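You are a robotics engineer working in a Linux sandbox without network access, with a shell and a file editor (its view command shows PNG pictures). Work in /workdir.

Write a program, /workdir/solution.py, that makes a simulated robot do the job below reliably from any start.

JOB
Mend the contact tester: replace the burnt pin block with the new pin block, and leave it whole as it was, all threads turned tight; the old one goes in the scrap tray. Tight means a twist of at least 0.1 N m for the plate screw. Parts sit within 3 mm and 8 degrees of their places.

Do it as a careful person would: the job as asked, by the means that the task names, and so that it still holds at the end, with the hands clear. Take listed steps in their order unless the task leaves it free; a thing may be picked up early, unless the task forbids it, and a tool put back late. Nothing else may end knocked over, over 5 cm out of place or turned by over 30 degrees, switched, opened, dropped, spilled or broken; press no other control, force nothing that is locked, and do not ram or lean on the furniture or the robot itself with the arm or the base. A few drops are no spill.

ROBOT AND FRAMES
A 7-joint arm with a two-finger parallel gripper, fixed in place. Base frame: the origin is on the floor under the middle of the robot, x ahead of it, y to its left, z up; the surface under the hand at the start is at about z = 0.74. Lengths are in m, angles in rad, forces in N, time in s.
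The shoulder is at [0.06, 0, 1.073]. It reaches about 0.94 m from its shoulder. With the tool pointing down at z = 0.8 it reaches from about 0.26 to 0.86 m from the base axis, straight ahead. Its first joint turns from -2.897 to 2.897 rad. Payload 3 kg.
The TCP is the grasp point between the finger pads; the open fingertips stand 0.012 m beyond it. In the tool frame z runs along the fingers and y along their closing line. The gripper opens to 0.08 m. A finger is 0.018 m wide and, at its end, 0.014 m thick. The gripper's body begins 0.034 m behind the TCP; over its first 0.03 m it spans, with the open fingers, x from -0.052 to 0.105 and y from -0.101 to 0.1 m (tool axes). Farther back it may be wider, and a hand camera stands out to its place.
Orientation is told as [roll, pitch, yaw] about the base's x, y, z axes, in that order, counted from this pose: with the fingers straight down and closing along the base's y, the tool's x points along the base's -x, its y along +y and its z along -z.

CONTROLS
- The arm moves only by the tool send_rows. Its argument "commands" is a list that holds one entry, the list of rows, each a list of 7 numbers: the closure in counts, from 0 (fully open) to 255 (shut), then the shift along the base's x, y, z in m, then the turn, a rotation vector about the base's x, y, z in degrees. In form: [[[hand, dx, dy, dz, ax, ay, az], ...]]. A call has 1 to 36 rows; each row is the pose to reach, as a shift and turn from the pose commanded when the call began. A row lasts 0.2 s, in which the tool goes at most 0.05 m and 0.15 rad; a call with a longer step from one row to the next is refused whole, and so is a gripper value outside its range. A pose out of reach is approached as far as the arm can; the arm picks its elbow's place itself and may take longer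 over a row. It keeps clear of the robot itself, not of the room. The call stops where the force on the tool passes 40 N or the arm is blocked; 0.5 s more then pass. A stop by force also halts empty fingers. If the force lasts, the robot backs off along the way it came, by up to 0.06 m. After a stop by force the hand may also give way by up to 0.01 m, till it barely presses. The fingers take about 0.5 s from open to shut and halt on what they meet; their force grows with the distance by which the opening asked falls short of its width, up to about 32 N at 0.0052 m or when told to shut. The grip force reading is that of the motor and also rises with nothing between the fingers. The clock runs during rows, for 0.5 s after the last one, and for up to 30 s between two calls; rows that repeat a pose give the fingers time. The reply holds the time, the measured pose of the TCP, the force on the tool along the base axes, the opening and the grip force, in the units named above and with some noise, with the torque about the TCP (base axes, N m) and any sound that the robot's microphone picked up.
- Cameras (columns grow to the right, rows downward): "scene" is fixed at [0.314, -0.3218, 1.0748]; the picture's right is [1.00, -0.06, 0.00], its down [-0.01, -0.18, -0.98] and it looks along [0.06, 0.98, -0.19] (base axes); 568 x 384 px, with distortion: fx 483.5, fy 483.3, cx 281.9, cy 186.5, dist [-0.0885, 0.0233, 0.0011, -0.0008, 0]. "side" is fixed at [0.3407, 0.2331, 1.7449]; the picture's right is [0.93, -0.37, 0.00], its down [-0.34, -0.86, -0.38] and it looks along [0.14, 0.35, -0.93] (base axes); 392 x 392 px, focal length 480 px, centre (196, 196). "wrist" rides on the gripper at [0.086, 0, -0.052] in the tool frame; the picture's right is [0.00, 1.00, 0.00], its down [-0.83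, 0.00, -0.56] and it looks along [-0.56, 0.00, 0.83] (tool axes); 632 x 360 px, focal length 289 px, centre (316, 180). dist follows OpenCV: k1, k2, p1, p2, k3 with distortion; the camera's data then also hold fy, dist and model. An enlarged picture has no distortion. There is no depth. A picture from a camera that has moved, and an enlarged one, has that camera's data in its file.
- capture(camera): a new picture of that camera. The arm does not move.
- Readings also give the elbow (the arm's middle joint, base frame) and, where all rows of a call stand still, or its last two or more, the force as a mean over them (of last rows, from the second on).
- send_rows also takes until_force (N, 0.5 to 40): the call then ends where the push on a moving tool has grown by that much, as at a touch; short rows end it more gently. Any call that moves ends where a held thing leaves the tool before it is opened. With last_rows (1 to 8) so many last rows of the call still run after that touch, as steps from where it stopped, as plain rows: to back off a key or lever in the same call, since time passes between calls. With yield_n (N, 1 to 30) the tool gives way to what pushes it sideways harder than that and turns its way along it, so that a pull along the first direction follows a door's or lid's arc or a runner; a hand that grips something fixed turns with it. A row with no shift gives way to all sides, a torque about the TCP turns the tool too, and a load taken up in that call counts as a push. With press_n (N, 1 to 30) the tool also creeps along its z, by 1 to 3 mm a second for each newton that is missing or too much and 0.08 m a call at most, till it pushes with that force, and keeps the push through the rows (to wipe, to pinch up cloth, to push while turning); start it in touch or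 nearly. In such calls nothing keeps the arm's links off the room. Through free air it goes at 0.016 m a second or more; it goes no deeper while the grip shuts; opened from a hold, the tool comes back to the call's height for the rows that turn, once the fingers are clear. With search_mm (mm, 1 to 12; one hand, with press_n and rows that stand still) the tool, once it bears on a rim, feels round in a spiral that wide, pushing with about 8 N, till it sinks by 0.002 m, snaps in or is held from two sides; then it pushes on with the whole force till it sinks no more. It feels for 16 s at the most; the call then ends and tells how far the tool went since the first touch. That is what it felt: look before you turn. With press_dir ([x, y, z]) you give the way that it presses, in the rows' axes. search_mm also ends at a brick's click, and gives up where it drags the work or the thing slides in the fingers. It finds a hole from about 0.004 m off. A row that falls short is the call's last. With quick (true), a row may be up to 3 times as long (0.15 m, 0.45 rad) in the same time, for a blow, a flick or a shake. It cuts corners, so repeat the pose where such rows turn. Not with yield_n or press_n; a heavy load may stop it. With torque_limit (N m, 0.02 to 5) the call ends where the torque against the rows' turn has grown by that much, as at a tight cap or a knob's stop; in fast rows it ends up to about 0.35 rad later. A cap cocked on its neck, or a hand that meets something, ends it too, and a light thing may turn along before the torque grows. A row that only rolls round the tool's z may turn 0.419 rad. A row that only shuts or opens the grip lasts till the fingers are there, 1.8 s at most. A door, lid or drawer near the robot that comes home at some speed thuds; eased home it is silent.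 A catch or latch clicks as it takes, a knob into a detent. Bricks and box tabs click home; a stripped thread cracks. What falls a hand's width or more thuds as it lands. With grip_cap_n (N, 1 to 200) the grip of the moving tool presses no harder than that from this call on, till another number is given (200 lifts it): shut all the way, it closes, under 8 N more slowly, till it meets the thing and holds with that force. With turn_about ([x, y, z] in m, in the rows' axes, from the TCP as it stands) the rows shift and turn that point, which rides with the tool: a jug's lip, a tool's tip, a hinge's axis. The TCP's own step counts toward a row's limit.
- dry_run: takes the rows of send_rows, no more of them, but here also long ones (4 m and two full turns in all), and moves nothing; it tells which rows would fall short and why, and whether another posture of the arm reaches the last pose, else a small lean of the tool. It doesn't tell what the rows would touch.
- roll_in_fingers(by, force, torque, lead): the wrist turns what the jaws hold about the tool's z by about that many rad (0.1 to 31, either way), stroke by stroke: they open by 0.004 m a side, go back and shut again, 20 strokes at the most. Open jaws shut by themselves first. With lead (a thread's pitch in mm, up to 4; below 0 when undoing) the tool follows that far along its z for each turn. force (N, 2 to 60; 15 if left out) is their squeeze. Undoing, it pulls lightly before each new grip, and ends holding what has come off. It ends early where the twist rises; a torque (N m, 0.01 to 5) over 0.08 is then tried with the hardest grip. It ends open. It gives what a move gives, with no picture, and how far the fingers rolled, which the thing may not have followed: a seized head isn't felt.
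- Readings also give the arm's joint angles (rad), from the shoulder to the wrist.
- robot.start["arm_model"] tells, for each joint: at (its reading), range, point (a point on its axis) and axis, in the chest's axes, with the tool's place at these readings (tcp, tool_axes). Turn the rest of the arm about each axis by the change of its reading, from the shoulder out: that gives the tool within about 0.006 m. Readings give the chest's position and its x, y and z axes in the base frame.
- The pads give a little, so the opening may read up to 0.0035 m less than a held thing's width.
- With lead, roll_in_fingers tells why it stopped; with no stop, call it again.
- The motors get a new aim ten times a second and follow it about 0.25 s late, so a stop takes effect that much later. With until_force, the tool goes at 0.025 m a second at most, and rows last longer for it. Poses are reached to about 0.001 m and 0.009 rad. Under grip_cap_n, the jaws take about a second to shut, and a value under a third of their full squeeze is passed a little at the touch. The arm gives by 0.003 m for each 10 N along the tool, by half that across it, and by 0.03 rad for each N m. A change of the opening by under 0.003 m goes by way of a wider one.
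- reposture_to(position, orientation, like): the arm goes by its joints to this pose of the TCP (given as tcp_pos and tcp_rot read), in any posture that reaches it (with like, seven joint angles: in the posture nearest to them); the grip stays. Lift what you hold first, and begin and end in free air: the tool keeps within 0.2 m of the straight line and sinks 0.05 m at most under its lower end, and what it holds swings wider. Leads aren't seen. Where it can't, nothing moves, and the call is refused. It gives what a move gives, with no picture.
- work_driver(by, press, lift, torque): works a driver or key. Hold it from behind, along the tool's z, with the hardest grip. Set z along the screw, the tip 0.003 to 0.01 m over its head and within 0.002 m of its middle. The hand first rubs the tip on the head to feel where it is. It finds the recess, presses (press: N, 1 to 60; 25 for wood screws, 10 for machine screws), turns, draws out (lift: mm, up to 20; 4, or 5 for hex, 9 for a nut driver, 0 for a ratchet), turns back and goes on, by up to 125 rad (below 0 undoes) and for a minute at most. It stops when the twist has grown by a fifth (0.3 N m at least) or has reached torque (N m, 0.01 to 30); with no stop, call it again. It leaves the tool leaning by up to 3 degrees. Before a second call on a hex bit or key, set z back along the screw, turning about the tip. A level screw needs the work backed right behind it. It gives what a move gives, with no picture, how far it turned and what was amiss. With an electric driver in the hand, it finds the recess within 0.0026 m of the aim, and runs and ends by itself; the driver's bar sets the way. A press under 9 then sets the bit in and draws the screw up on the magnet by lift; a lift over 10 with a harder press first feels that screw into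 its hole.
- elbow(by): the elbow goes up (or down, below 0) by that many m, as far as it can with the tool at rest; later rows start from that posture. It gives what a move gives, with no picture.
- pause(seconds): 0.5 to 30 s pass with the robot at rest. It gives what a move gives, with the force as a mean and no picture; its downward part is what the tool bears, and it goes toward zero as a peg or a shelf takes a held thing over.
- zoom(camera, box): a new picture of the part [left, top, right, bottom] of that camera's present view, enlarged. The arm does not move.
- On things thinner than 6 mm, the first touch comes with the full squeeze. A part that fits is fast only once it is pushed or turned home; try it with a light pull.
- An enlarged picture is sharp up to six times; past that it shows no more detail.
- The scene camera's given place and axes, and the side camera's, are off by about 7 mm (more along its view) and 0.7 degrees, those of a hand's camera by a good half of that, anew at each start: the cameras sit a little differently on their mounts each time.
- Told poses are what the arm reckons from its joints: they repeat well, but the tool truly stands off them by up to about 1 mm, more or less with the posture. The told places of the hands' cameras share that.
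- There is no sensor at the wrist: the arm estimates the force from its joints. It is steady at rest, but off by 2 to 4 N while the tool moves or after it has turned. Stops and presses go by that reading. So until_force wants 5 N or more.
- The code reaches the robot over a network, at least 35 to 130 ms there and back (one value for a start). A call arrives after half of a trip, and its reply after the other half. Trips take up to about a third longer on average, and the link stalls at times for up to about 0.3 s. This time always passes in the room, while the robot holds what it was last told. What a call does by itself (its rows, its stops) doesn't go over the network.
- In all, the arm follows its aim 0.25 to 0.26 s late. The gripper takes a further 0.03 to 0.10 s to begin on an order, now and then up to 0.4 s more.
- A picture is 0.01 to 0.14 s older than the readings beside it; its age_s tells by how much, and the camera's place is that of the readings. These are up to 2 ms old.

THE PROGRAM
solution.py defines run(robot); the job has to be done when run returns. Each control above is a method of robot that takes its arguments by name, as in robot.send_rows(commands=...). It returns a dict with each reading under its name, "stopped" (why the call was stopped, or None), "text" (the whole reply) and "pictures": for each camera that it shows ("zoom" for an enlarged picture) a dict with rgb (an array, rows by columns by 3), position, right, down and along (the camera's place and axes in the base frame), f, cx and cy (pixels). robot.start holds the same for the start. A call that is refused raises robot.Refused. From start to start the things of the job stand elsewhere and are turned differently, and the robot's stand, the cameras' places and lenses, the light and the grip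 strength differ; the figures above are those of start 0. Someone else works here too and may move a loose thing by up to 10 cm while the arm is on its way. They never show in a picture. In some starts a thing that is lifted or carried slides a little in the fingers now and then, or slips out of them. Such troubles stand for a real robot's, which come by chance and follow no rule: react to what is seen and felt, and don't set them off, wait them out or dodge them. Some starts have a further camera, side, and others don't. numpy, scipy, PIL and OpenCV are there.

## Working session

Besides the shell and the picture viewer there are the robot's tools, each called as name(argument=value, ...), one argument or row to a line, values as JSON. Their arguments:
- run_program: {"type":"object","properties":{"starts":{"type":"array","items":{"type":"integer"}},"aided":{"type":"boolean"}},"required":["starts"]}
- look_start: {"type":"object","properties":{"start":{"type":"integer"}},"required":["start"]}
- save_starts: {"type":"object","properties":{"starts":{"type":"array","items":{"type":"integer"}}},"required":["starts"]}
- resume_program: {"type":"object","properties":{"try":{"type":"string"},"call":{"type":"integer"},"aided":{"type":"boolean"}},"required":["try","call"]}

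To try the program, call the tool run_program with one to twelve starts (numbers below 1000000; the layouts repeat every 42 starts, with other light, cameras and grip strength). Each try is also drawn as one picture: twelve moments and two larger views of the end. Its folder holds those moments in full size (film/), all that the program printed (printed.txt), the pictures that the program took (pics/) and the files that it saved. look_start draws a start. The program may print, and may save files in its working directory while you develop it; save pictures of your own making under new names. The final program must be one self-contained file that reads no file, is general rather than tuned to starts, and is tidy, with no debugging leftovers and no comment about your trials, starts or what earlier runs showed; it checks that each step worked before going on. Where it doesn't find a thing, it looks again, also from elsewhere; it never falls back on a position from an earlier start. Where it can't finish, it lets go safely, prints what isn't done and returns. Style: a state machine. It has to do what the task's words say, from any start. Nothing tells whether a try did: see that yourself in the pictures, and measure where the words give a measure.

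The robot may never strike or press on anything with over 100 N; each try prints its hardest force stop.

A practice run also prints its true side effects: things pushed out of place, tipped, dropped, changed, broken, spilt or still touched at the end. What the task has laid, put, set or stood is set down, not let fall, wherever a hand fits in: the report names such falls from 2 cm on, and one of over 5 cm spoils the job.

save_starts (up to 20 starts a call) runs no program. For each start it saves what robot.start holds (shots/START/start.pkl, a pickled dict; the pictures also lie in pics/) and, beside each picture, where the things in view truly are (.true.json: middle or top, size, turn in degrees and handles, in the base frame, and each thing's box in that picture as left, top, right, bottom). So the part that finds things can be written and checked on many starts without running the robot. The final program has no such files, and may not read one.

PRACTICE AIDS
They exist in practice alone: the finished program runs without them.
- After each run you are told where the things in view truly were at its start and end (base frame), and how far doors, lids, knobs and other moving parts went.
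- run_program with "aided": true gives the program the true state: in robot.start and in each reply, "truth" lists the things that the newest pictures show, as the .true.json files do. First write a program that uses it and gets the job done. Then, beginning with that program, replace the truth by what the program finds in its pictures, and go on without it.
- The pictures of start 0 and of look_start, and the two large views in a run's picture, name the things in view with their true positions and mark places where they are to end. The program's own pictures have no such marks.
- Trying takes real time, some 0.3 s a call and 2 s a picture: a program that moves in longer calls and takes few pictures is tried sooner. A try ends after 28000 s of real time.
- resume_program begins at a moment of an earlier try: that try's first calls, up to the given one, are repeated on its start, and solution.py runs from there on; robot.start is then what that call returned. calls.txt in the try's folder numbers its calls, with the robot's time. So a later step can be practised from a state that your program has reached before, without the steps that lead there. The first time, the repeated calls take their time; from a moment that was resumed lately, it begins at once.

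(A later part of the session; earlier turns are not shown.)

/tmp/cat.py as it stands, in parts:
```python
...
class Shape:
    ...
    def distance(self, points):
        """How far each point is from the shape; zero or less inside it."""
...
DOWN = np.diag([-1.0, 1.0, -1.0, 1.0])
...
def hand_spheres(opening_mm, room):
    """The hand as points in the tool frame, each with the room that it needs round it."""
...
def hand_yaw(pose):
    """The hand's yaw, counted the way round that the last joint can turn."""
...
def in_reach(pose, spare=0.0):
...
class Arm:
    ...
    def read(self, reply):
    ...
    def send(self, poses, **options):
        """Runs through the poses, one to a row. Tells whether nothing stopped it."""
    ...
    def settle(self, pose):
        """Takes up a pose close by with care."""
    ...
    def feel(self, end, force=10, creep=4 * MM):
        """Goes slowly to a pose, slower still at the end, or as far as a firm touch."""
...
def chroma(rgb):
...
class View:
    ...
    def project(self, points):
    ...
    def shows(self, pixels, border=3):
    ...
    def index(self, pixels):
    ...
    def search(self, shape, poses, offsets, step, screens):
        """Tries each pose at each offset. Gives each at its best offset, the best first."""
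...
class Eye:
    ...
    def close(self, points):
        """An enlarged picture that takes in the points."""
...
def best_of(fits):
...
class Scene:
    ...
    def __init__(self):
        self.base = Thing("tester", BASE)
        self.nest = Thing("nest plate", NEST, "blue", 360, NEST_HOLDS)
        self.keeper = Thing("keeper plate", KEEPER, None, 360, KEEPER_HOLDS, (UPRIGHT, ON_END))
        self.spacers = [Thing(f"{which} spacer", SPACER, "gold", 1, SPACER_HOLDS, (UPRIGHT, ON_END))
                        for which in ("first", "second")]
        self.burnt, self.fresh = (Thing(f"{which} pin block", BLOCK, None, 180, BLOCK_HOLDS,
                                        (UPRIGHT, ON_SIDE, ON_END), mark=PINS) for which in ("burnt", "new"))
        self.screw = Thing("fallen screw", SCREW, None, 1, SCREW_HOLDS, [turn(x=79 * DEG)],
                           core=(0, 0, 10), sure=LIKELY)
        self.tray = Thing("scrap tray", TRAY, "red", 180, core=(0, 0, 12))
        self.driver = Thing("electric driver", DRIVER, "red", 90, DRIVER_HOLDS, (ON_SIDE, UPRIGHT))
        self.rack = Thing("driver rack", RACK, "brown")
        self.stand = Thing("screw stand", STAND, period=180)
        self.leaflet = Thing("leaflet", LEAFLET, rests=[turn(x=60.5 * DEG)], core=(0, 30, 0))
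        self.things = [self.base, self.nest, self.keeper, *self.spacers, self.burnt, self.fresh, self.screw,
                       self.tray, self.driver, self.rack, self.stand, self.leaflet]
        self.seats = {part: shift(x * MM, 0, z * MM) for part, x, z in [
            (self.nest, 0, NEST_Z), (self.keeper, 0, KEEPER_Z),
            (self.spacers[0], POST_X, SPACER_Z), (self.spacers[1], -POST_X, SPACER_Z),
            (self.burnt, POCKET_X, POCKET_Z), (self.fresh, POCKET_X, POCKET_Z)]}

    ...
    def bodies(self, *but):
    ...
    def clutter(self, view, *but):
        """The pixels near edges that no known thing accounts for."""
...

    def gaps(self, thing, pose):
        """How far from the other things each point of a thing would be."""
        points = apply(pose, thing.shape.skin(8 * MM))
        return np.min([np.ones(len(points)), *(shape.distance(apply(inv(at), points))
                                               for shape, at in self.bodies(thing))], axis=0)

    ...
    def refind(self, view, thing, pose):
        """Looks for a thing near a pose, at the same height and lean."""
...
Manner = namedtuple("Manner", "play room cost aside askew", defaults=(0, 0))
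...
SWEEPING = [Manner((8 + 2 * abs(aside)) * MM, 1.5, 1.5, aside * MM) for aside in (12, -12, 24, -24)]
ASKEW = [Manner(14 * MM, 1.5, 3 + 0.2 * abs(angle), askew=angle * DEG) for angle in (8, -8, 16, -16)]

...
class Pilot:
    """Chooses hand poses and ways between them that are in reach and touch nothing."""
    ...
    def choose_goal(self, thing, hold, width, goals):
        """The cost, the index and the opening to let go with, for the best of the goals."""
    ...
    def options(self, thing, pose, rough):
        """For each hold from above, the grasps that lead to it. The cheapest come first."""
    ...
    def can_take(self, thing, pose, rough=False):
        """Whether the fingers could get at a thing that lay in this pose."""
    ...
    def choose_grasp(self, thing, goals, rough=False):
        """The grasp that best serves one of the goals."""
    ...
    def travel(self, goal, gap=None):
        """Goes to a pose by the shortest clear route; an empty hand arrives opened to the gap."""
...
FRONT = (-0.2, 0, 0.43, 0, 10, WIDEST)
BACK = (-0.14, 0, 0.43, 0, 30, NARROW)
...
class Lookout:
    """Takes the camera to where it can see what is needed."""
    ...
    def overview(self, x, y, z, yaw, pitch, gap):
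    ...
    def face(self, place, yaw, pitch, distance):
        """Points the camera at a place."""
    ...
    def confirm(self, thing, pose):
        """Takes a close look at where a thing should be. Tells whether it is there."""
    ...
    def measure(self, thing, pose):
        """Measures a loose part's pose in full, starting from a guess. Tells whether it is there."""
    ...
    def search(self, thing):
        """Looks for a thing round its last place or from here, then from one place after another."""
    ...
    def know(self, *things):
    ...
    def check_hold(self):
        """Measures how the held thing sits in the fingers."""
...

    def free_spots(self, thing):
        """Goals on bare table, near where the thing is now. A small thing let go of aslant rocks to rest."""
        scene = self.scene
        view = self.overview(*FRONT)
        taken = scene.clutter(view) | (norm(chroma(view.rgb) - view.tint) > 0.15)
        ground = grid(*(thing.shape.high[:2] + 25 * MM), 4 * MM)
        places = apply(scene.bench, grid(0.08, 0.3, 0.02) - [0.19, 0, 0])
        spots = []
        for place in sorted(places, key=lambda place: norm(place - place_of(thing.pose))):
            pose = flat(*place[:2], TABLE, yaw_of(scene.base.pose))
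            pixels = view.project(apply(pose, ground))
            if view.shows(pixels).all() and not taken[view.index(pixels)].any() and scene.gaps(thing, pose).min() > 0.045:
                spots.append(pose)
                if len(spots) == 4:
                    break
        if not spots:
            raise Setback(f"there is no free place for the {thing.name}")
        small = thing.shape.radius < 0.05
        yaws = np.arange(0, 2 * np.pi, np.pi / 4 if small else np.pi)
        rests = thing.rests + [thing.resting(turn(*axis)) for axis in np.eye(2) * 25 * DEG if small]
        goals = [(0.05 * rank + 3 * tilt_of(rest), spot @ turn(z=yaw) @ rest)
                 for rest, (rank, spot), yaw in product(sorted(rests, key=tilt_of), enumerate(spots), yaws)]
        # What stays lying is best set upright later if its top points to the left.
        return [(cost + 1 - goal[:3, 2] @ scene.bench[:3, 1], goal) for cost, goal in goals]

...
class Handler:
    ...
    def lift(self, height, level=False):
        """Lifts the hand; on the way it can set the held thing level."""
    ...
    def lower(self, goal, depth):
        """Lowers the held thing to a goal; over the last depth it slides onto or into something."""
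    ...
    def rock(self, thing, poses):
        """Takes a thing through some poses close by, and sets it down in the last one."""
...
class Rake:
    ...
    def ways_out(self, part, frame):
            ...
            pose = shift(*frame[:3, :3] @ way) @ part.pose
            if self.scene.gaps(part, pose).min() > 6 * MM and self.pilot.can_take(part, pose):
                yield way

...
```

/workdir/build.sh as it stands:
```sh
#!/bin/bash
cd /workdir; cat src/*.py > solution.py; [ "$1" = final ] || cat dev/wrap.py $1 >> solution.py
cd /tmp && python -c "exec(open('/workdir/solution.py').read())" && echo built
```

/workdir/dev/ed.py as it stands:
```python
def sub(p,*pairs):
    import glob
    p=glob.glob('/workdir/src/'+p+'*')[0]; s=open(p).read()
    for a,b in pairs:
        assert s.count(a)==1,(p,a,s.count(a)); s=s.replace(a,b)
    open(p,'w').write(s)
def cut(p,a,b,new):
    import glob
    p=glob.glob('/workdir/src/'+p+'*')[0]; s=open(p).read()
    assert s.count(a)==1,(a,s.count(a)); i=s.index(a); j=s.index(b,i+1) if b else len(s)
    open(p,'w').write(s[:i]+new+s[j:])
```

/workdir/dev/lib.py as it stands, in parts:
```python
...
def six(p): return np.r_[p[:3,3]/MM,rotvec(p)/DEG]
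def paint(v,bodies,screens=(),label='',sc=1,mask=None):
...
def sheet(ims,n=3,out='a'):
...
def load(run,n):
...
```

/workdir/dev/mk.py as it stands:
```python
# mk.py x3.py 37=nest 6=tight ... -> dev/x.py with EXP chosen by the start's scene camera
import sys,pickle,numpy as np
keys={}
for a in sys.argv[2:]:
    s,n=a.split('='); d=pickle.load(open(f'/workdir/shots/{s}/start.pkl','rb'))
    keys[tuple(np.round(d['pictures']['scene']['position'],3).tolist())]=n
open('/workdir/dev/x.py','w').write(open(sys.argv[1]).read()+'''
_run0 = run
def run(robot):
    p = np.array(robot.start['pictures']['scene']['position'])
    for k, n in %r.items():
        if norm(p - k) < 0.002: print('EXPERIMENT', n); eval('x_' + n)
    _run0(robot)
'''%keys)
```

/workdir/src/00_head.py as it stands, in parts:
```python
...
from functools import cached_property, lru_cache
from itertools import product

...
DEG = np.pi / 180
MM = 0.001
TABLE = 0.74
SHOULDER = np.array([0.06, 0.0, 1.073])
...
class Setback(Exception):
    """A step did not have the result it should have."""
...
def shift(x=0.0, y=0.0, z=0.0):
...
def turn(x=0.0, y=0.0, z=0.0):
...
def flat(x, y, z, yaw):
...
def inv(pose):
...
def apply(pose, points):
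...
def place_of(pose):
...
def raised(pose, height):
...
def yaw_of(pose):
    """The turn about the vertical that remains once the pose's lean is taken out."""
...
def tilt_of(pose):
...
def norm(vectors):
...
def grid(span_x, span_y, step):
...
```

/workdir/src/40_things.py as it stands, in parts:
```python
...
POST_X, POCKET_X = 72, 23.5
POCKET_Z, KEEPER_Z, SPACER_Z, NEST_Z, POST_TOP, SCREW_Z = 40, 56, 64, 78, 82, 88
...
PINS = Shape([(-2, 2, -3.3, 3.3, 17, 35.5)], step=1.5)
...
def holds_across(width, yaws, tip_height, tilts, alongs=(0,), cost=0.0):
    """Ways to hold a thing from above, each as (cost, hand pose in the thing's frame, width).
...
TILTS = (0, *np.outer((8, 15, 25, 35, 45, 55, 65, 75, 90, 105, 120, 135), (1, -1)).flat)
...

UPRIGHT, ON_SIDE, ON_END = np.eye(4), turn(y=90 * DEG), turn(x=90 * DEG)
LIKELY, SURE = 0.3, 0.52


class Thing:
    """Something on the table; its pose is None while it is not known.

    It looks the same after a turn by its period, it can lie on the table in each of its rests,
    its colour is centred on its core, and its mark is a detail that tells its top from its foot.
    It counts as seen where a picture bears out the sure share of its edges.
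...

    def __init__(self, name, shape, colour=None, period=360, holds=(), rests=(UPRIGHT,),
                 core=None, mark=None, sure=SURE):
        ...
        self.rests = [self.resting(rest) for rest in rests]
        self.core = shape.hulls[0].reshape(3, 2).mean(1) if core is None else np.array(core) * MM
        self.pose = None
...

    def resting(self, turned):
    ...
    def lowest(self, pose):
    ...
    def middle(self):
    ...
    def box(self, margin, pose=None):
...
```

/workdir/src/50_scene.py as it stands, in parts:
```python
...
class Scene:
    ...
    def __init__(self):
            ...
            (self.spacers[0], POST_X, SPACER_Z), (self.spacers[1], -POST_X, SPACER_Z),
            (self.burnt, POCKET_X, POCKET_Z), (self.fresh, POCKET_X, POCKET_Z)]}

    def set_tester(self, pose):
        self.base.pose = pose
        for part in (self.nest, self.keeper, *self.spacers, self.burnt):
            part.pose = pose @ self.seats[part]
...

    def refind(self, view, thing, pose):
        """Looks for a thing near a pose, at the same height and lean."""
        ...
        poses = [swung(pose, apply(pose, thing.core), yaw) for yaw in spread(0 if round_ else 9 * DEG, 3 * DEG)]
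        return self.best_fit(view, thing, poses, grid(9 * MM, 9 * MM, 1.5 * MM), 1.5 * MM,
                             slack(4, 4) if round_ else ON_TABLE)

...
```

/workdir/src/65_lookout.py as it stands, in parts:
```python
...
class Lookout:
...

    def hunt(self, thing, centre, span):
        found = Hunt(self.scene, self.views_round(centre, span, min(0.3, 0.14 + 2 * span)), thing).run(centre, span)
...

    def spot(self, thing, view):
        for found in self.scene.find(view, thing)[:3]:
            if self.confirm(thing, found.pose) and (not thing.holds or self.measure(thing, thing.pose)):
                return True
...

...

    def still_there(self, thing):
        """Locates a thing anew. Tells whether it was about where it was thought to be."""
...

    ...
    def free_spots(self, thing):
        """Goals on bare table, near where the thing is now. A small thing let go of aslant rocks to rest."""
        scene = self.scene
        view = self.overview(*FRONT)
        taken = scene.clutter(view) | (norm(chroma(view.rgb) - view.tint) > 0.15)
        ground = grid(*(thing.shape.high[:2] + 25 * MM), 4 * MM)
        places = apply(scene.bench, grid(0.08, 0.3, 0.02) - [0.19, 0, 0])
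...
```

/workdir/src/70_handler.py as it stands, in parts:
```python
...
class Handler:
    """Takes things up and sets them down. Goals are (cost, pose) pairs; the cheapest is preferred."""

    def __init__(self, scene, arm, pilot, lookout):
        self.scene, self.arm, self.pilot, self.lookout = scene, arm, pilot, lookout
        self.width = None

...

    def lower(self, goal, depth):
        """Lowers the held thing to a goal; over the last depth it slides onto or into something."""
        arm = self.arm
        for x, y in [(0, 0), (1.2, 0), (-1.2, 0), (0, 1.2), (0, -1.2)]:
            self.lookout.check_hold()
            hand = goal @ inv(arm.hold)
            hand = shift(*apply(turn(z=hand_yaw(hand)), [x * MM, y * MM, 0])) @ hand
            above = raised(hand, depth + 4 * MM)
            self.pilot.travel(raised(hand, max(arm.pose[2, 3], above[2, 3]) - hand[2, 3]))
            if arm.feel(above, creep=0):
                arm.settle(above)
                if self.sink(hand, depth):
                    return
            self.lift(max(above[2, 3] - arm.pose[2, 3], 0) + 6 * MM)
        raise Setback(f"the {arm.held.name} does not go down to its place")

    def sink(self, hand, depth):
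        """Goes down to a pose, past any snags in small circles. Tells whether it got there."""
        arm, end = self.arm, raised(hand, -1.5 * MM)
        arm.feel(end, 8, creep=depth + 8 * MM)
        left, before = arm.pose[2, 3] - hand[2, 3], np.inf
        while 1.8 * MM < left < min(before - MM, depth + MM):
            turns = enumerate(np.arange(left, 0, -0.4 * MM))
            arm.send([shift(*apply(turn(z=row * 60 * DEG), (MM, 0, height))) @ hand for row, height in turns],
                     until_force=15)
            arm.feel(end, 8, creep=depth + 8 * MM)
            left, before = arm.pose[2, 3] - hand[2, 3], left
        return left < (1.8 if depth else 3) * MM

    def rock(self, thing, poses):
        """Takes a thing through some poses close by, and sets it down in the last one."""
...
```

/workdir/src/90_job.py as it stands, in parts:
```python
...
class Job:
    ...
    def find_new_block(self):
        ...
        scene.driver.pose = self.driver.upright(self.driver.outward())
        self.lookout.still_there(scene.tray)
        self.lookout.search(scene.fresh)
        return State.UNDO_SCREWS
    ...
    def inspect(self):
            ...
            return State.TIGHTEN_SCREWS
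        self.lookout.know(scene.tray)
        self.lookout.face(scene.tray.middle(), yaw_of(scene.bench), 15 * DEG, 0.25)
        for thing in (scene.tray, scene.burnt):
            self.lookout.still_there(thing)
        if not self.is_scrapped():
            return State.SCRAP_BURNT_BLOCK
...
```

```bash
cd /workdir/dev; cat > /tmp/e.py <<'EOF'
from ed import *
sub('50',('def refind(self, view, thing, pose):','def refind(self, view, thing, pose, span=9 * MM):'),('grid(9 * MM, 9 * MM, 1.5 * MM), 1.5 * MM,','grid(span, span, 1.5 * MM), 1.5 * MM,'))
sub('65',('''    def hunt(self, thing, centre, span):''','''    def survey(self, thing, pose):
        """Measures a standing thing from above, where all its sides show; the guess may be a quarter turn off."""
        self.face(apply(pose, thing.core), yaw_of(self.scene.bench), 15 * DEG, 0.25)
        view = self.eye.close(thing.box(25 * MM, pose))
        found = best_of(self.scene.refind(view, thing, pose @ turn(z=yaw), 15 * MM) for yaw in (0, np.pi / 2))
        thing.pose = found.pose if found.support > thing.sure else None
        return thing.pose is not None

    def hunt(self, thing, centre, span):'''),
('''            if self.confirm(thing, found.pose) and (not thing.holds or self.measure(thing, thing.pose)):''',
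 '''            if self.confirm(thing, found.pose) and (self.measure if thing.holds else self.survey)(thing, thing.pose):'''),
('''    def still_there(self, thing):''','''    def look_over(self, thing):
        if thing.pose is None or not self.survey(thing, thing.pose):
            self.search(thing)

    def still_there(self, thing):'''))
sub('90',('''        scene = self.scene
        view = self.lookout.overview(*BACK)
''','''        scene = self.scene
        self.lookout.look_over(scene.tray)
        view = self.lookout.overview(*BACK)
'''),('''        self.lookout.still_there(scene.tray)
        self.lookout.search''','''        self.lookout.search'''),
('''        self.lookout.know(scene.tray)
        self.lookout.face(scene.tray.middle(), yaw_of(scene.bench), 15 * DEG, 0.25)
        for thing in (scene.tray, scene.burnt):
            self.lookout.still_there(thing)
''','''        self.lookout.look_over(scene.tray)
        self.lookout.still_there(scene.burnt)
'''))
cut('70','    def lower(self','    def rock(','''    def lower(self, goal, depth):
        """Lowers the held thing to a goal; over the last depth it slides onto or into something."""
        arm = self.arm
        for x, y in [(0, 0), (1.2, 0), (-1.2, 0), (0, 1.2), (0, -1.2)]:
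            self.lookout.check_hold()
            hand = goal @ inv(arm.hold)
            hand = shift(*apply(turn(z=hand_yaw(hand)), [x * MM, y * MM, 0])) @ hand
            above = raised(hand, depth + 4 * MM if depth else self.SHORT)
            self.pilot.travel(raised(hand, max(arm.pose[2, 3], above[2, 3]) - hand[2, 3]))
            if arm.feel(above, creep=0):
                arm.settle(above)
                if self.sink(hand, depth):
                    return
            self.lift(max(above[2, 3] - arm.pose[2, 3], 0) + 6 * MM)
        raise Setback(f"the {arm.held.name} does not go down to its place")

    def sink(self, hand, depth):
        """Goes down to a pose, past any snags in small circles. Tells whether it got there."""
        arm, end = self.arm, raised(hand, -1.5 * MM)
        arm.feel(end, 8, creep=depth + 8 * MM)
        left, before = arm.pose[2, 3] - hand[2, 3], np.inf
        while 1.8 * MM < left < min(before - MM, depth + MM):
            turns = enumerate(np.arange(left, 0, -0.4 * MM))
            arm.send([shift(*apply(turn(z=row * 60 * DEG), (MM, 0, height))) @ hand for row, height in turns],
                     until_force=15)
            arm.feel(end, 8, creep=depth + 8 * MM)
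            left, before = arm.pose[2, 3] - hand[2, 3], left
        return left < (1.8 * MM if depth else self.SHORT)

''')
sub('70',('''the cheapest is preferred."""

''','''the cheapest is preferred."""

    SHORT = 9 * MM  # how far short of a flat place a thing that is held askew may touch down

'''))
EOF
PYTHONPATH=. python /tmp/e.py; grep -n -A22 "^TILTS" ../src/40_things.py
```

```text
73:TILTS = (0, *np.outer((8, 15, 25, 35, 45, 55, 65, 75, 90, 105, 120, 135), (1, -1)).flat)
74-NEST_HOLDS = [*holds_across(58, (0, 180), 1.5, TILTS[:5], (-6,)), *holds_across(58, (0, 180), 5, TILTS[:7], (-6,), 0.5)]
75-KEEPER_HOLDS = [*holds_across(40, (0, 180), 1.2, TILTS[:5], (-4,)), *holds_across(40, (0, 180), 3, TILTS[:7], (-4,), 0.5)]
76-SPACER_HOLDS = [*holds_across(20, range(0, 360, 45), 1.5, TILTS, (0, 3.5, -3.5, 6, -6)),
77-                 *holds_across(20, range(0, 360, 45), 5, TILTS[:5], cost=0.5),
78-                 *[(3.0, shift(z=7 * MM) @ turn(z=roll * DEG) @ turn(x=side * np.pi / 2) @ shift(z=-5 * MM), 14 * MM)
79-                   for roll, side in product(range(0, 360, 15), (1, -1))]]
80-CORNER_TO_CORNER = [base + side * angle for base, side, angle in product((0, 180), (1, -1), (26, 34, 42))]
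81-BLOCK_HOLDS = [hold for tip_height, cost in [(2, 0.0), (8.3, 0.1)] for hold in
82-                [*holds_across(24, (90, 270), tip_height, TILTS, (0, 6, -6, 11, -11), cost),
83-                 *holds_across(36, (0, 180), tip_height, TILTS, (0, 6, -6), cost + 0.3),
84-                 *holds_across(42.5, CORNER_TO_CORNER, tip_height, TILTS[:7], cost=cost + 4.0)]]
85-BLOCK_HOLDS += holds_across(24, (90, 270), 10, range(-30, 31, 3), (12, -12), 2.0)
86-SCREW_HOLDS = [(0.01 * tilt + 0.3 * back - 0.1 * x,
87-                 hand_pose((0, 0, (SHANK + 1.5) * MM), -side * np.pi / 2, side * tilt * DEG)
88-                 @ shift(-side * x * MM, 0, -(7.7 + back) * MM), 11 * MM)
89-                for side, tilt, x, back in product((1, -1), (0, 45, 55, 65, 79), (0, 6.5), (0, 1.5))]
90-SCREW_HOLDS += [(3 + 0.1 * abs(x), shift(z=10 * MM) @ turn(x=-79 * DEG) @ hand_pose((x * MM, 0, 9 * MM), yaw), 20 * MM)
91-                 for yaw, x in product((0, np.pi), (0, 5, -5))]
92-DRIVER_HOLDS = [(0.03 * tilt, hand_pose((0, 0, 199 * MM), yaw * DEG, tilt * DEG), 42 * MM)
93-                 for yaw in range(0, 360, 90) for tilt in (*range(0, 44, 4), 48, 56, 64)]
94-
95-
```

```bash
cd /workdir/dev; cat > /tmp/e.py <<'EOF'
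from ed import *
cut('40','NEST_HOLDS = ','SPACER_HOLDS = ','''

def plate_holds(width, thickness, middle):
    """Ways to hold a plate by its two long sides or, if it stands on one of them, by the other."""
    alongs = (middle, 25, -25, 45, -45, 62, -62)
    yield from holds_across(width, (0, 180), 0.15 * thickness, TILTS[:5], alongs)
    yield from holds_across(width, (0, 180), thickness - 5, TILTS[:7], alongs, 0.5)
    for side, depth in product((1, -1), (10, 6)):
        edge = shift(0, -side * width / 2 * MM, thickness / 2 * MM) @ turn(x=-side * np.pi / 2)
        for cost, hold, gap in holds_across(thickness, (0, 180), width - depth, TILTS[:5], alongs, 3 - 0.2 * depth):
            yield cost, edge @ hold, gap


NEST_HOLDS, KEEPER_HOLDS = list(plate_holds(58, 10, -6)), list(plate_holds(40, 8, -4))
''')
sub('40',('''UPRIGHT, ON_SIDE, ON_END = np.eye(4), turn(y=90 * DEG), turn(x=90 * DEG)
''','''UPRIGHT, ON_SIDE, ON_END = np.eye(4), turn(y=90 * DEG), turn(x=90 * DEG)
ROCKING = (turn(x=25 * DEG), turn(y=25 * DEG))
TOPPLING = tuple(turn(x=angle * DEG) for angle in (58, -58, 70, -70))
'''),
('''    It looks the same after a turn by its period, it can lie on the table in each of its rests,
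''','''    It looks the same after a turn by its period. It can lie on the table in each of its rests, and
    comes to the first of them by itself if it is let go of in one of its leans.
'''),('    its colour is centred','    Its colour is centred'),
('holds=(), rests=(UPRIGHT,),','holds=(), rests=(UPRIGHT,), leans=(),'),
('''        self.core = shape''','''        self.leans = [self.resting(lean) for lean in leans]
        self.core = shape'''))
sub('50',('"blue", 360, NEST_HOLDS)','"blue", 360, NEST_HOLDS, (UPRIGHT, ON_END, inv(ON_END)), TOPPLING)'),
('KEEPER_HOLDS, (UPRIGHT, ON_END))','KEEPER_HOLDS, (UPRIGHT, ON_END), TOPPLING)'),
('SPACER_HOLDS, (UPRIGHT, ON_END))','SPACER_HOLDS, (UPRIGHT, ON_END), ROCKING)'),
('(UPRIGHT, ON_SIDE, ON_END), mark=PINS) for which','(UPRIGHT, ON_SIDE, ON_END), ROCKING, mark=PINS)\n                                  for which'),
('[turn(x=79 * DEG)],\n','[turn(x=79 * DEG)], ROCKING,\n'))
sub('65',('''        small = thing.shape.radius < 0.05
        yaws = np.arange(0, 2 * np.pi, np.pi / 4 if small else np.pi)
        rests = thing.rests + [thing.resting(turn(*axis)) for axis in np.eye(2) * 25 * DEG if small]
''','''        yaws = np.arange(0, 2 * np.pi, np.pi / 4 if thing.shape.radius < 0.05 else np.pi)
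        rests = sorted(thing.rests + thing.leans, key=tilt_of)
'''),('product(sorted(rests, key=tilt_of), enumerate','product(rests, enumerate'))
sub('80',('self.pilot.can_take(part, pose):','self.pilot.can_take(part, pose, rough=True):'))
EOF
PYTHONPATH=. python /tmp/e.py; cat > t42.py <<'EOF'
from lib import *
class A: held=None
v,S=load('032_start52',72); P=Pilot(S,A()); k=S.keeper
t=time.time(); print(P.can_take(k,k.pose),time.time()-t,P.can_take(k,k.pose,True),time.time()-t)
goals=[(0,S.base.pose@flat(0,-.25,0,y)) for y in (0,np.pi)]
for r in (False,True):
    try:
        g=P.choose_grasp(k,goals,r); print(g.cost,six(g.hold),g.manner,time.time()-t)
    except Awkward: print('awk')
EOF
timeout 300 python t42.py
```

```text
False 1.385645866394043 False 3.8946609497070312
awk
awk
```

```bash
cd /workdir/dev; cat > t42.py <<'EOF'
from lib import *
class A: held=None
v,S=load('032_start52',72); P=Pilot(S,A()); k=S.keeper
def who(pose,op,room):
    pts,need=hand_spheres(round(op/MM),room); p=apply(pose,pts); o=[('table',(p[:,2]-TABLE-need))]
    o+=[(t.name,t.shape.distance(apply(inv(t.pose),p))-need) for t in S.things if t.pose is not None]
    return ['%s %.0f %s'%(n[:6],d.min()/MM,(pts[d.argmin()]/MM).round()) for n,d in o if d.min()<-.0005]
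for gs in P.options(k,k.pose,True):
    for g in gs:
        if g.width>.03 and tilt_of(g.hold@DOWN)<.01 and abs(yaw_of(g.hold@DOWN))>1 and g.manner.room<2 and not g.manner.aside:
            print(six(g.hold)[[0,2]],g.manner.askew//DEG,in_reach(k.pose@g.approach),who(k.pose@g.approach,g.opening,g.manner.room))
print(six(inv(S.base.pose)@S.nest.pose),k.lowest(k.pose))
EOF
timeout 300 python t42.py | grep '15\.'
```

```text
[-4. 15.] 0.0 True ['tester -17 [  20. -102.  -35.]', 'new pi -7 [ 20. -83. -52.]']
[-4. 15.] 8.0 True ['tester -8 [ 12. -56. -18.]', 'new pi -11 [  10. -102.  -43.]']
[-4. 15.] -8.0 True ['table -7 [ 10. -42.  12.]', 'tester -23 [ 20. -92. -43.]', 'new pi -8 [  9. -73. -60.]']
[-4. 15.] 16.0 True ['tester -5 [-12. -50. -14.]', 'new pi -8 [  10. -102.  -35.]']
[-4. 15.] -16.0 True ['table -14 [ 10. -42.  12.]', 'tester -23 [-28. -92. -60.]', 'new pi -3 [   9.  -53. -105.]']
[-25.  15.] 0.0 True ['tester -16 [  20. -102.  -35.]', 'new pi -6 [  28. -102.  -60.]']
[-25.  15.] 8.0 True ['tester -10 [-12. -50. -10.]', 'new pi -5 [  20. -102.  -43.]']
[-25.  15.] -8.0 True ['table -5 [ 10. -42.  12.]', 'tester -23 [  0. -83. -35.]', 'new pi -11 [ 28. -83. -69.]']
[-25.  15.] 16.0 True ['tester -8 [-12. -50.  -6.]', 'new pi -4 [  20. -102.  -35.]']
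[-25.  15.] -16.0 True ['table -12 [ 10. -42.  12.]', 'tester -23 [ -9. -92. -60.]', 'new pi -11 [ 28. -63. -78.]']
[25. 15.] 0.0 True ['tester -19 [  20. -102.  -35.]', 'new pi -10 [-20. -83. -52.]']
[25. 15.] 8.0 True ['tester -9 [ -8. -56. -18.]', 'nest p -1 [ 6. 35. 12.]', 'new pi -11 [ -20. -102.  -43.]']
[25. 15.] -8.0 True ['table -9 [ 10. -42.  12.]', 'tester -23 [ 10. -73. -35.]', 'new pi -8 [-20. -73. -60.]']
[25. 15.] 16.0 True ['tester -4 [  2. -56. -18.]', 'nest p -3 [-6. 42.  8.]', 'new pi -8 [-10. -92. -35.]']
[25. 15.] -16.0 True ['table -16 [ 10. -42.  12.]', 'tester -23 [-20. -63. -43.]', 'new pi -8 [-28. -73. -87.]']
[-45.  15.] 0.0 True ['tester -14 [  20. -102.  -35.]']
[-45.  15.] 8.0 True ['tester -13 [-12. -50.  -6.]']
[-45.  15.] -8.0 True ['table -4 [ 10. -42.  12.]', 'tester -23 [ 20. -83. -35.]']
[-45.  15.] 16.0 True ['tester -10 [ -7. -50.  -6.]']
[-45.  15.] -16.0 True ['table -11 [ 10. -42.  12.]', 'tester -23 [ 10. -92. -60.]']
[45. 15.] 0.0 True ['tester -21 [  20. -102.  -35.]', 'new pi -4 [-28. -92. -60.]']
[45. 15.] 8.0 True ['tester -8 [  20. -102.  -35.]']
[45. 15.] -8.0 True ['table -10 [ 10. -42.  12.]', 'tester -23 [-10. -73. -35.]', 'new pi -7 [-28. -73. -60.]']
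[45. 15.] 16.0 True ['tester -4 [  10. -102.  -35.]', 'nest p -2 [10. 27. 12.]']
[45. 15.] -16.0 True ['table -18 [ 10. -42.  12.]', 'tester -23 [-20. -73. -52.]', 'new pi -6 [-28. -53. -78.]']
[-62.  15.] 0.0 True ['tester -13 [  20. -102.  -35.]']
[-62.  15.] 8.0 True ['tester -13 [ -2. -50.  -6.]', 'scrap  -1 [-6. 27. 12.]']
[-62.  15.] -8.0 True ['table -2 [ 10. -42.  12.]', 'tester -23 [  20. -102.  -43.]']
[-62.  15.] 16.0 True ['tester -10 [ 12. -50.  -6.]', 'scrap  -2 [-6. 31. 12.]']
[-62.  15.] -16.0 True ['table -10 [ 10. -42.  12.]', 'tester -23 [ 28. -92. -60.]']
[62. 15.] 0.0 True ['table -2 [ 10. -37.  12.]', 'tester -21 [   0. -102.  -35.]']
[62. 15.] 8.0 True ['tester -9 [  10. -102.  -35.]']
[62. 15.] -8.0 True ['table -11 [ 10. -42.  12.]', 'tester -23 [ -10. -102.  -52.]']
[62. 15.] 16.0 True ['tester -3 [ -10. -102.  -35.]', 'nest p -4 [10. 27. 12.]']
[62. 15.] -16.0 True ['table -19 [ 10. -42.  12.]', 'tester -23 [-20. -83. -60.]']
```

```bash
cd /workdir/dev; cat > /tmp/e.py <<'EOF'
from ed import *
sub('60',('''ASKEW = [Manner(14 * MM, 1.5, 3 + 0.2 * abs(angle), askew=angle * DEG) for angle in (8, -8, 16, -16)]''',
'''ASKEW = [Manner(play * MM, 1, 4 + 0.2 * angle - 0.1 * play, askew=side * angle * DEG)
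         for angle, side, play in product((8, 16, 23), (1, -1), (14, 8))]'''))
cut('65','    def free_spots(self','        yaws = np.arange','''    def free_spots(self, thing):
        """Goals on bare table: near where the thing is now, with room round them and under the way there."""
        scene = self.scene
        view = self.overview(*FRONT)
        taken = scene.clutter(view) | (norm(chroma(view.rgb) - view.tint) > 0.15)
        ground = grid(*(thing.shape.high[:2] + 25 * MM), 4 * MM)
        ranked = []
        for place in apply(scene.bench, grid(0.08, 0.3, 0.02) - [0.19, 0, 0]):
            pose = flat(*place[:2], TABLE, yaw_of(scene.base.pose))
            pixels = view.project(apply(pose, ground))
            bare = view.shows(pixels).all() and not taken[view.index(pixels)].any()
            room = scene.gaps(thing, pose).min() if bare else 0
            if room > 0.045:
                way = (place_of(thing.pose) - place) * [1, 1, 0]
                lane = min(scene.gaps(thing, shift(*way * share) @ pose, scene.base).min() for share in (0.25, 0.5))
                ranked.append((norm(way) - 3 * min(room, 0.09) - 3 * np.clip(lane, 0, 0.04), pose))
        spots = [pose for _, pose in sorted(ranked, key=lambda entry: entry[0])[:4]]
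        if not spots:
            raise Setback(f"there is no free place for the {thing.name}")
''')
sub('50',('def gaps(self, thing, pose):','def gaps(self, thing, pose, *but):'),('for shape, at in self.bodies(thing))], axis=0)','for shape, at in self.bodies(thing, *but))], axis=0)'))
EOF
PYTHONPATH=. python /tmp/e.py; cat > t43.py <<'EOF'
from lib import *
import re
class A: held=None
v,S=load('032_start52',72); P=Pilot(S,A()); k=S.keeper
goals=[(0,S.base.pose@flat(0,-.25,0,y)) for y in (0,np.pi)];t=time.time()
try:
    g=P.choose_grasp(k,goals,True); print(g.cost,six(g.hold),g.manner,time.time()-t)
except Awkward: print('awk')
ims=[]
for run in sorted(glob.glob('/workdir/runs/032_*')):
    log=open(run+'/log.txt').read(); n=int(re.search(r'STATE TAKE_APART.*?PIC (\d+)',log,re.S).group(1))
    v,S=load(os.path.basename(run),n); P=Pilot(S,A()); L=Lookout(S,None,None,P); L.overview=lambda *a:v
    cl=S.clutter(v); S.clutter=lambda *a:cl
    t=time.time();o=[]
    for th in [S.nest,*S.spacers,S.keeper]:
        gs=L.free_spots(th); g=P.choose_grasp(th,gs); th.pose=gs[P.choose_goal(th,g.hold,g.width,gs)[1]][1]; o.append(six(inv(S.base.pose)@th.pose)[:2].round())
    print(run[-2:],*o,'%.1f'%(time.time()-t))
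    ims.append(paint(v,S.bodies(),[],run[-2:]))
sheet(ims,3)
EOF
timeout 500 python t43.py
```

```text
awk
42 [   0. -170.] [ 180. -250.] [-300. -110.] [-260. -270.] 2.6
43 [  60. -210.] [ -80. -130.] [-220. -110.] [ 300. -190.] 1.9
44 [  40. -210.] [ 220. -270.] [-260. -110.] [-220. -250.] 2.3
45 [-280. -110.] [ 180. -110.] [-120. -110.] [ 200. -230.] 2.3
46 [  -0. -230.] [  80. -130.] [-180. -110.] [ 260. -210.] 2.8
47 [ -20. -170.] [ 160. -190.] [-200. -110.] [-280. -230.] 2.6
48 [  40. -210.] [-140. -190.] [-300. -110.] [ 300. -270.] 2.3
49 [-220. -170.] [ 220. -110.] [ -60. -130.] [  40. -250.] 2.4
50 [   0. -230.] [  80. -130.] [-180. -110.] [-260. -230.] 2.4
51 [-220. -170.] [ 140. -190.] [ -60. -130.] [  -0. -270.] 2.0
52 [ 140. -170.] [   0. -130.] [-300. -150.] [-100. -270.] 2.0
58 [ -20. -170.] [ 160. -190.] [-180. -110.] [-280. -230.] 2.5
```

View /workdir/pics/a.png

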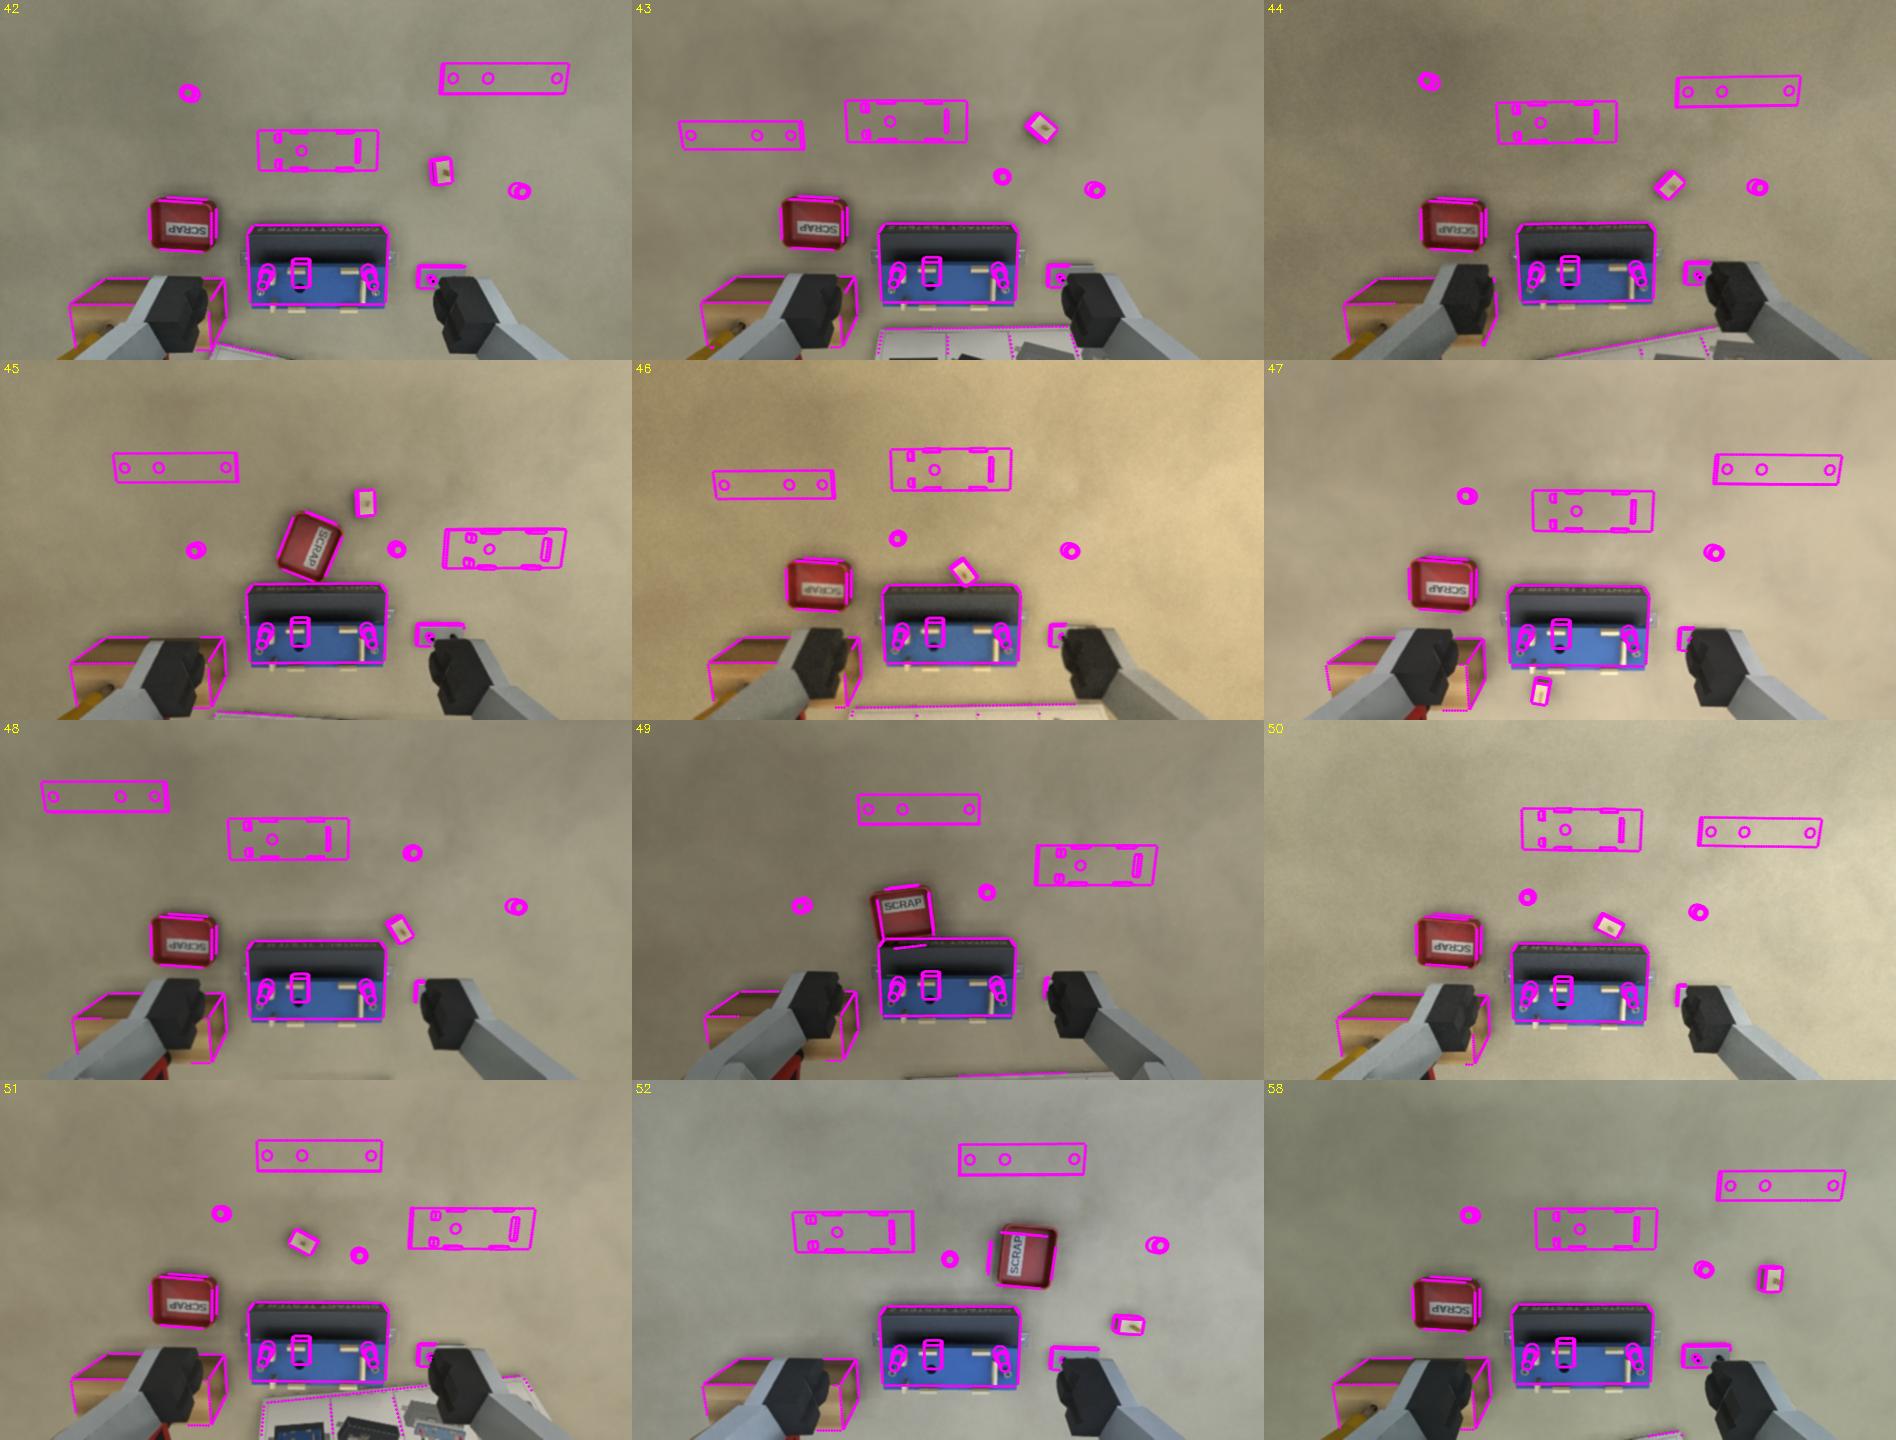

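```bash
cd /workdir/dev; grep -h -m1 "FIT 1 tester" ../runs/0[23]*/log.txt | sed -E 's/.*tester [0-9.]+ \[ *([-0-9.]+) +([-0-9.]+).*/\1 \2/' | awk '{printf "%d\n", sqrt(($1-60)^2+$2^2)/10}' | sort -n | uniq -c | tr '\n' ';'; cat > /tmp/e.py <<'EOF'
from ed import *
cut('65','    def free_spots(self','        yaws = np.arange','''    def free_spots(self, thing):
        """Goals on bare table, near the thing's berth or else near where it is now."""
        scene = self.scene
        view = self.overview(*FRONT)
        taken = scene.clutter(view) | (norm(chroma(view.rgb) - view.tint) > 0.15)
        ground = grid(*(thing.shape.high[:2] + 25 * MM), 4 * MM)
        places = apply(scene.bench, grid(0.08, 0.3, 0.02) - [0.19, 0, 0])
        berth = apply(scene.bench, (*scene.berths[thing], 0)) if thing in scene.berths else place_of(thing.pose)

        def is_free(pose):
            pixels = view.project(apply(pose, ground))
            return (view.shows(pixels).all() and not taken[view.index(pixels)].any()
                    and norm((place_of(pose) - SHOULDER)[:2]) > 0.3 and scene.gaps(thing, pose).min() > 0.045)

        nearest = sorted(places, key=lambda place: norm(place - berth))
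        spots = list(islice(filter(is_free, (flat(x, y, TABLE, yaw_of(scene.base.pose)) for x, y, _ in nearest)), 4))
        if not spots:
            raise Setback(f"there is no free place for the {thing.name}")
''')
sub('00',('import product','import islice, product'))
sub('50',('def gaps(self, thing, pose, *but):','def gaps(self, thing, pose):'),('for shape, at in self.bodies(thing, *but))], axis=0)','for shape, at in self.bodies(thing))], axis=0)'),
('''(self.fresh, POCKET_X, POCKET_Z)]}
''','''(self.fresh, POCKET_X, POCKET_Z)]}
        # Where on the bench the parts are best laid, so that none is carried over another.
        self.berths = {self.nest: (-0.27, 0), self.keeper: (-0.17, 0),
                       self.spacers[0]: (-0.17, -0.17), self.spacers[1]: (-0.17, 0.17)}
'''))
EOF
PYTHONPATH=. python /tmp/e.py; timeout 500 python t43.py
```

```text
      3 62;      4 63;     10 67;      6 68;      6 69;      1 70;      1 72;     15 73;      9 74;      3 77;     10 78;      7 79;awk
42 [   0. -270.] [ 180. -170.] [-140. -210.] [   0. -170.] 0.4
43 [  20. -270.] [ 180. -170.] [-180. -130.] [  20. -170.] 0.6
44 [  -0. -270.] [ 180. -170.] [-180. -170.] [  20. -170.] 0.6
45 [  40. -270.] [ 180. -170.] [-160. -170.] [-180. -270.] 0.5
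46 [  -0. -270.] [ 180. -170.] [-160. -170.] [  -0. -170.] 0.7
47 [  -0. -270.] [ 180. -170.] [-160. -170.] [  -0. -170.] 0.4
48 [   0. -270.] [ 160. -170.] [-180. -170.] [  -0. -170.] 0.6
49 [  -0. -270.] [ 180. -170.] [-160. -170.] [-220. -250.] 0.6
50 [  -0. -270.] [ 180. -170.] [-160. -170.] [-220. -250.] 0.6
51 [  -0. -270.] [ 180. -170.] [-180. -170.] [-220. -250.] 0.5
52 [  -0. -270.] [ 180. -170.] [-200. -190.] [-220. -270.] 0.5
58 [  -0. -270.] [ 180. -170.] [-160. -170.] [   0. -170.] 0.4
```

```bash
cd /workdir/dev; python mk.py x6.py 0='drop("keeper",.09,0,False)' 1='drop("keeper",.18,0,False)' 2='drop("keeper",.27,0,False)' 5='drop("keeper",.35,0,False)' 6='drop("keeper",.41,0,False)' 16='drop("keeper",.53,0,False)' 3='drop("nest",.07)' 7='drop("nest",.13)' 8='drop("nest",.18)' 9='drop("nest",.23)' 17='drop("nest",.28)' 18='drop("nest",.36)'; cd ..; ./build.sh dev/x.py
```

```text
built
```

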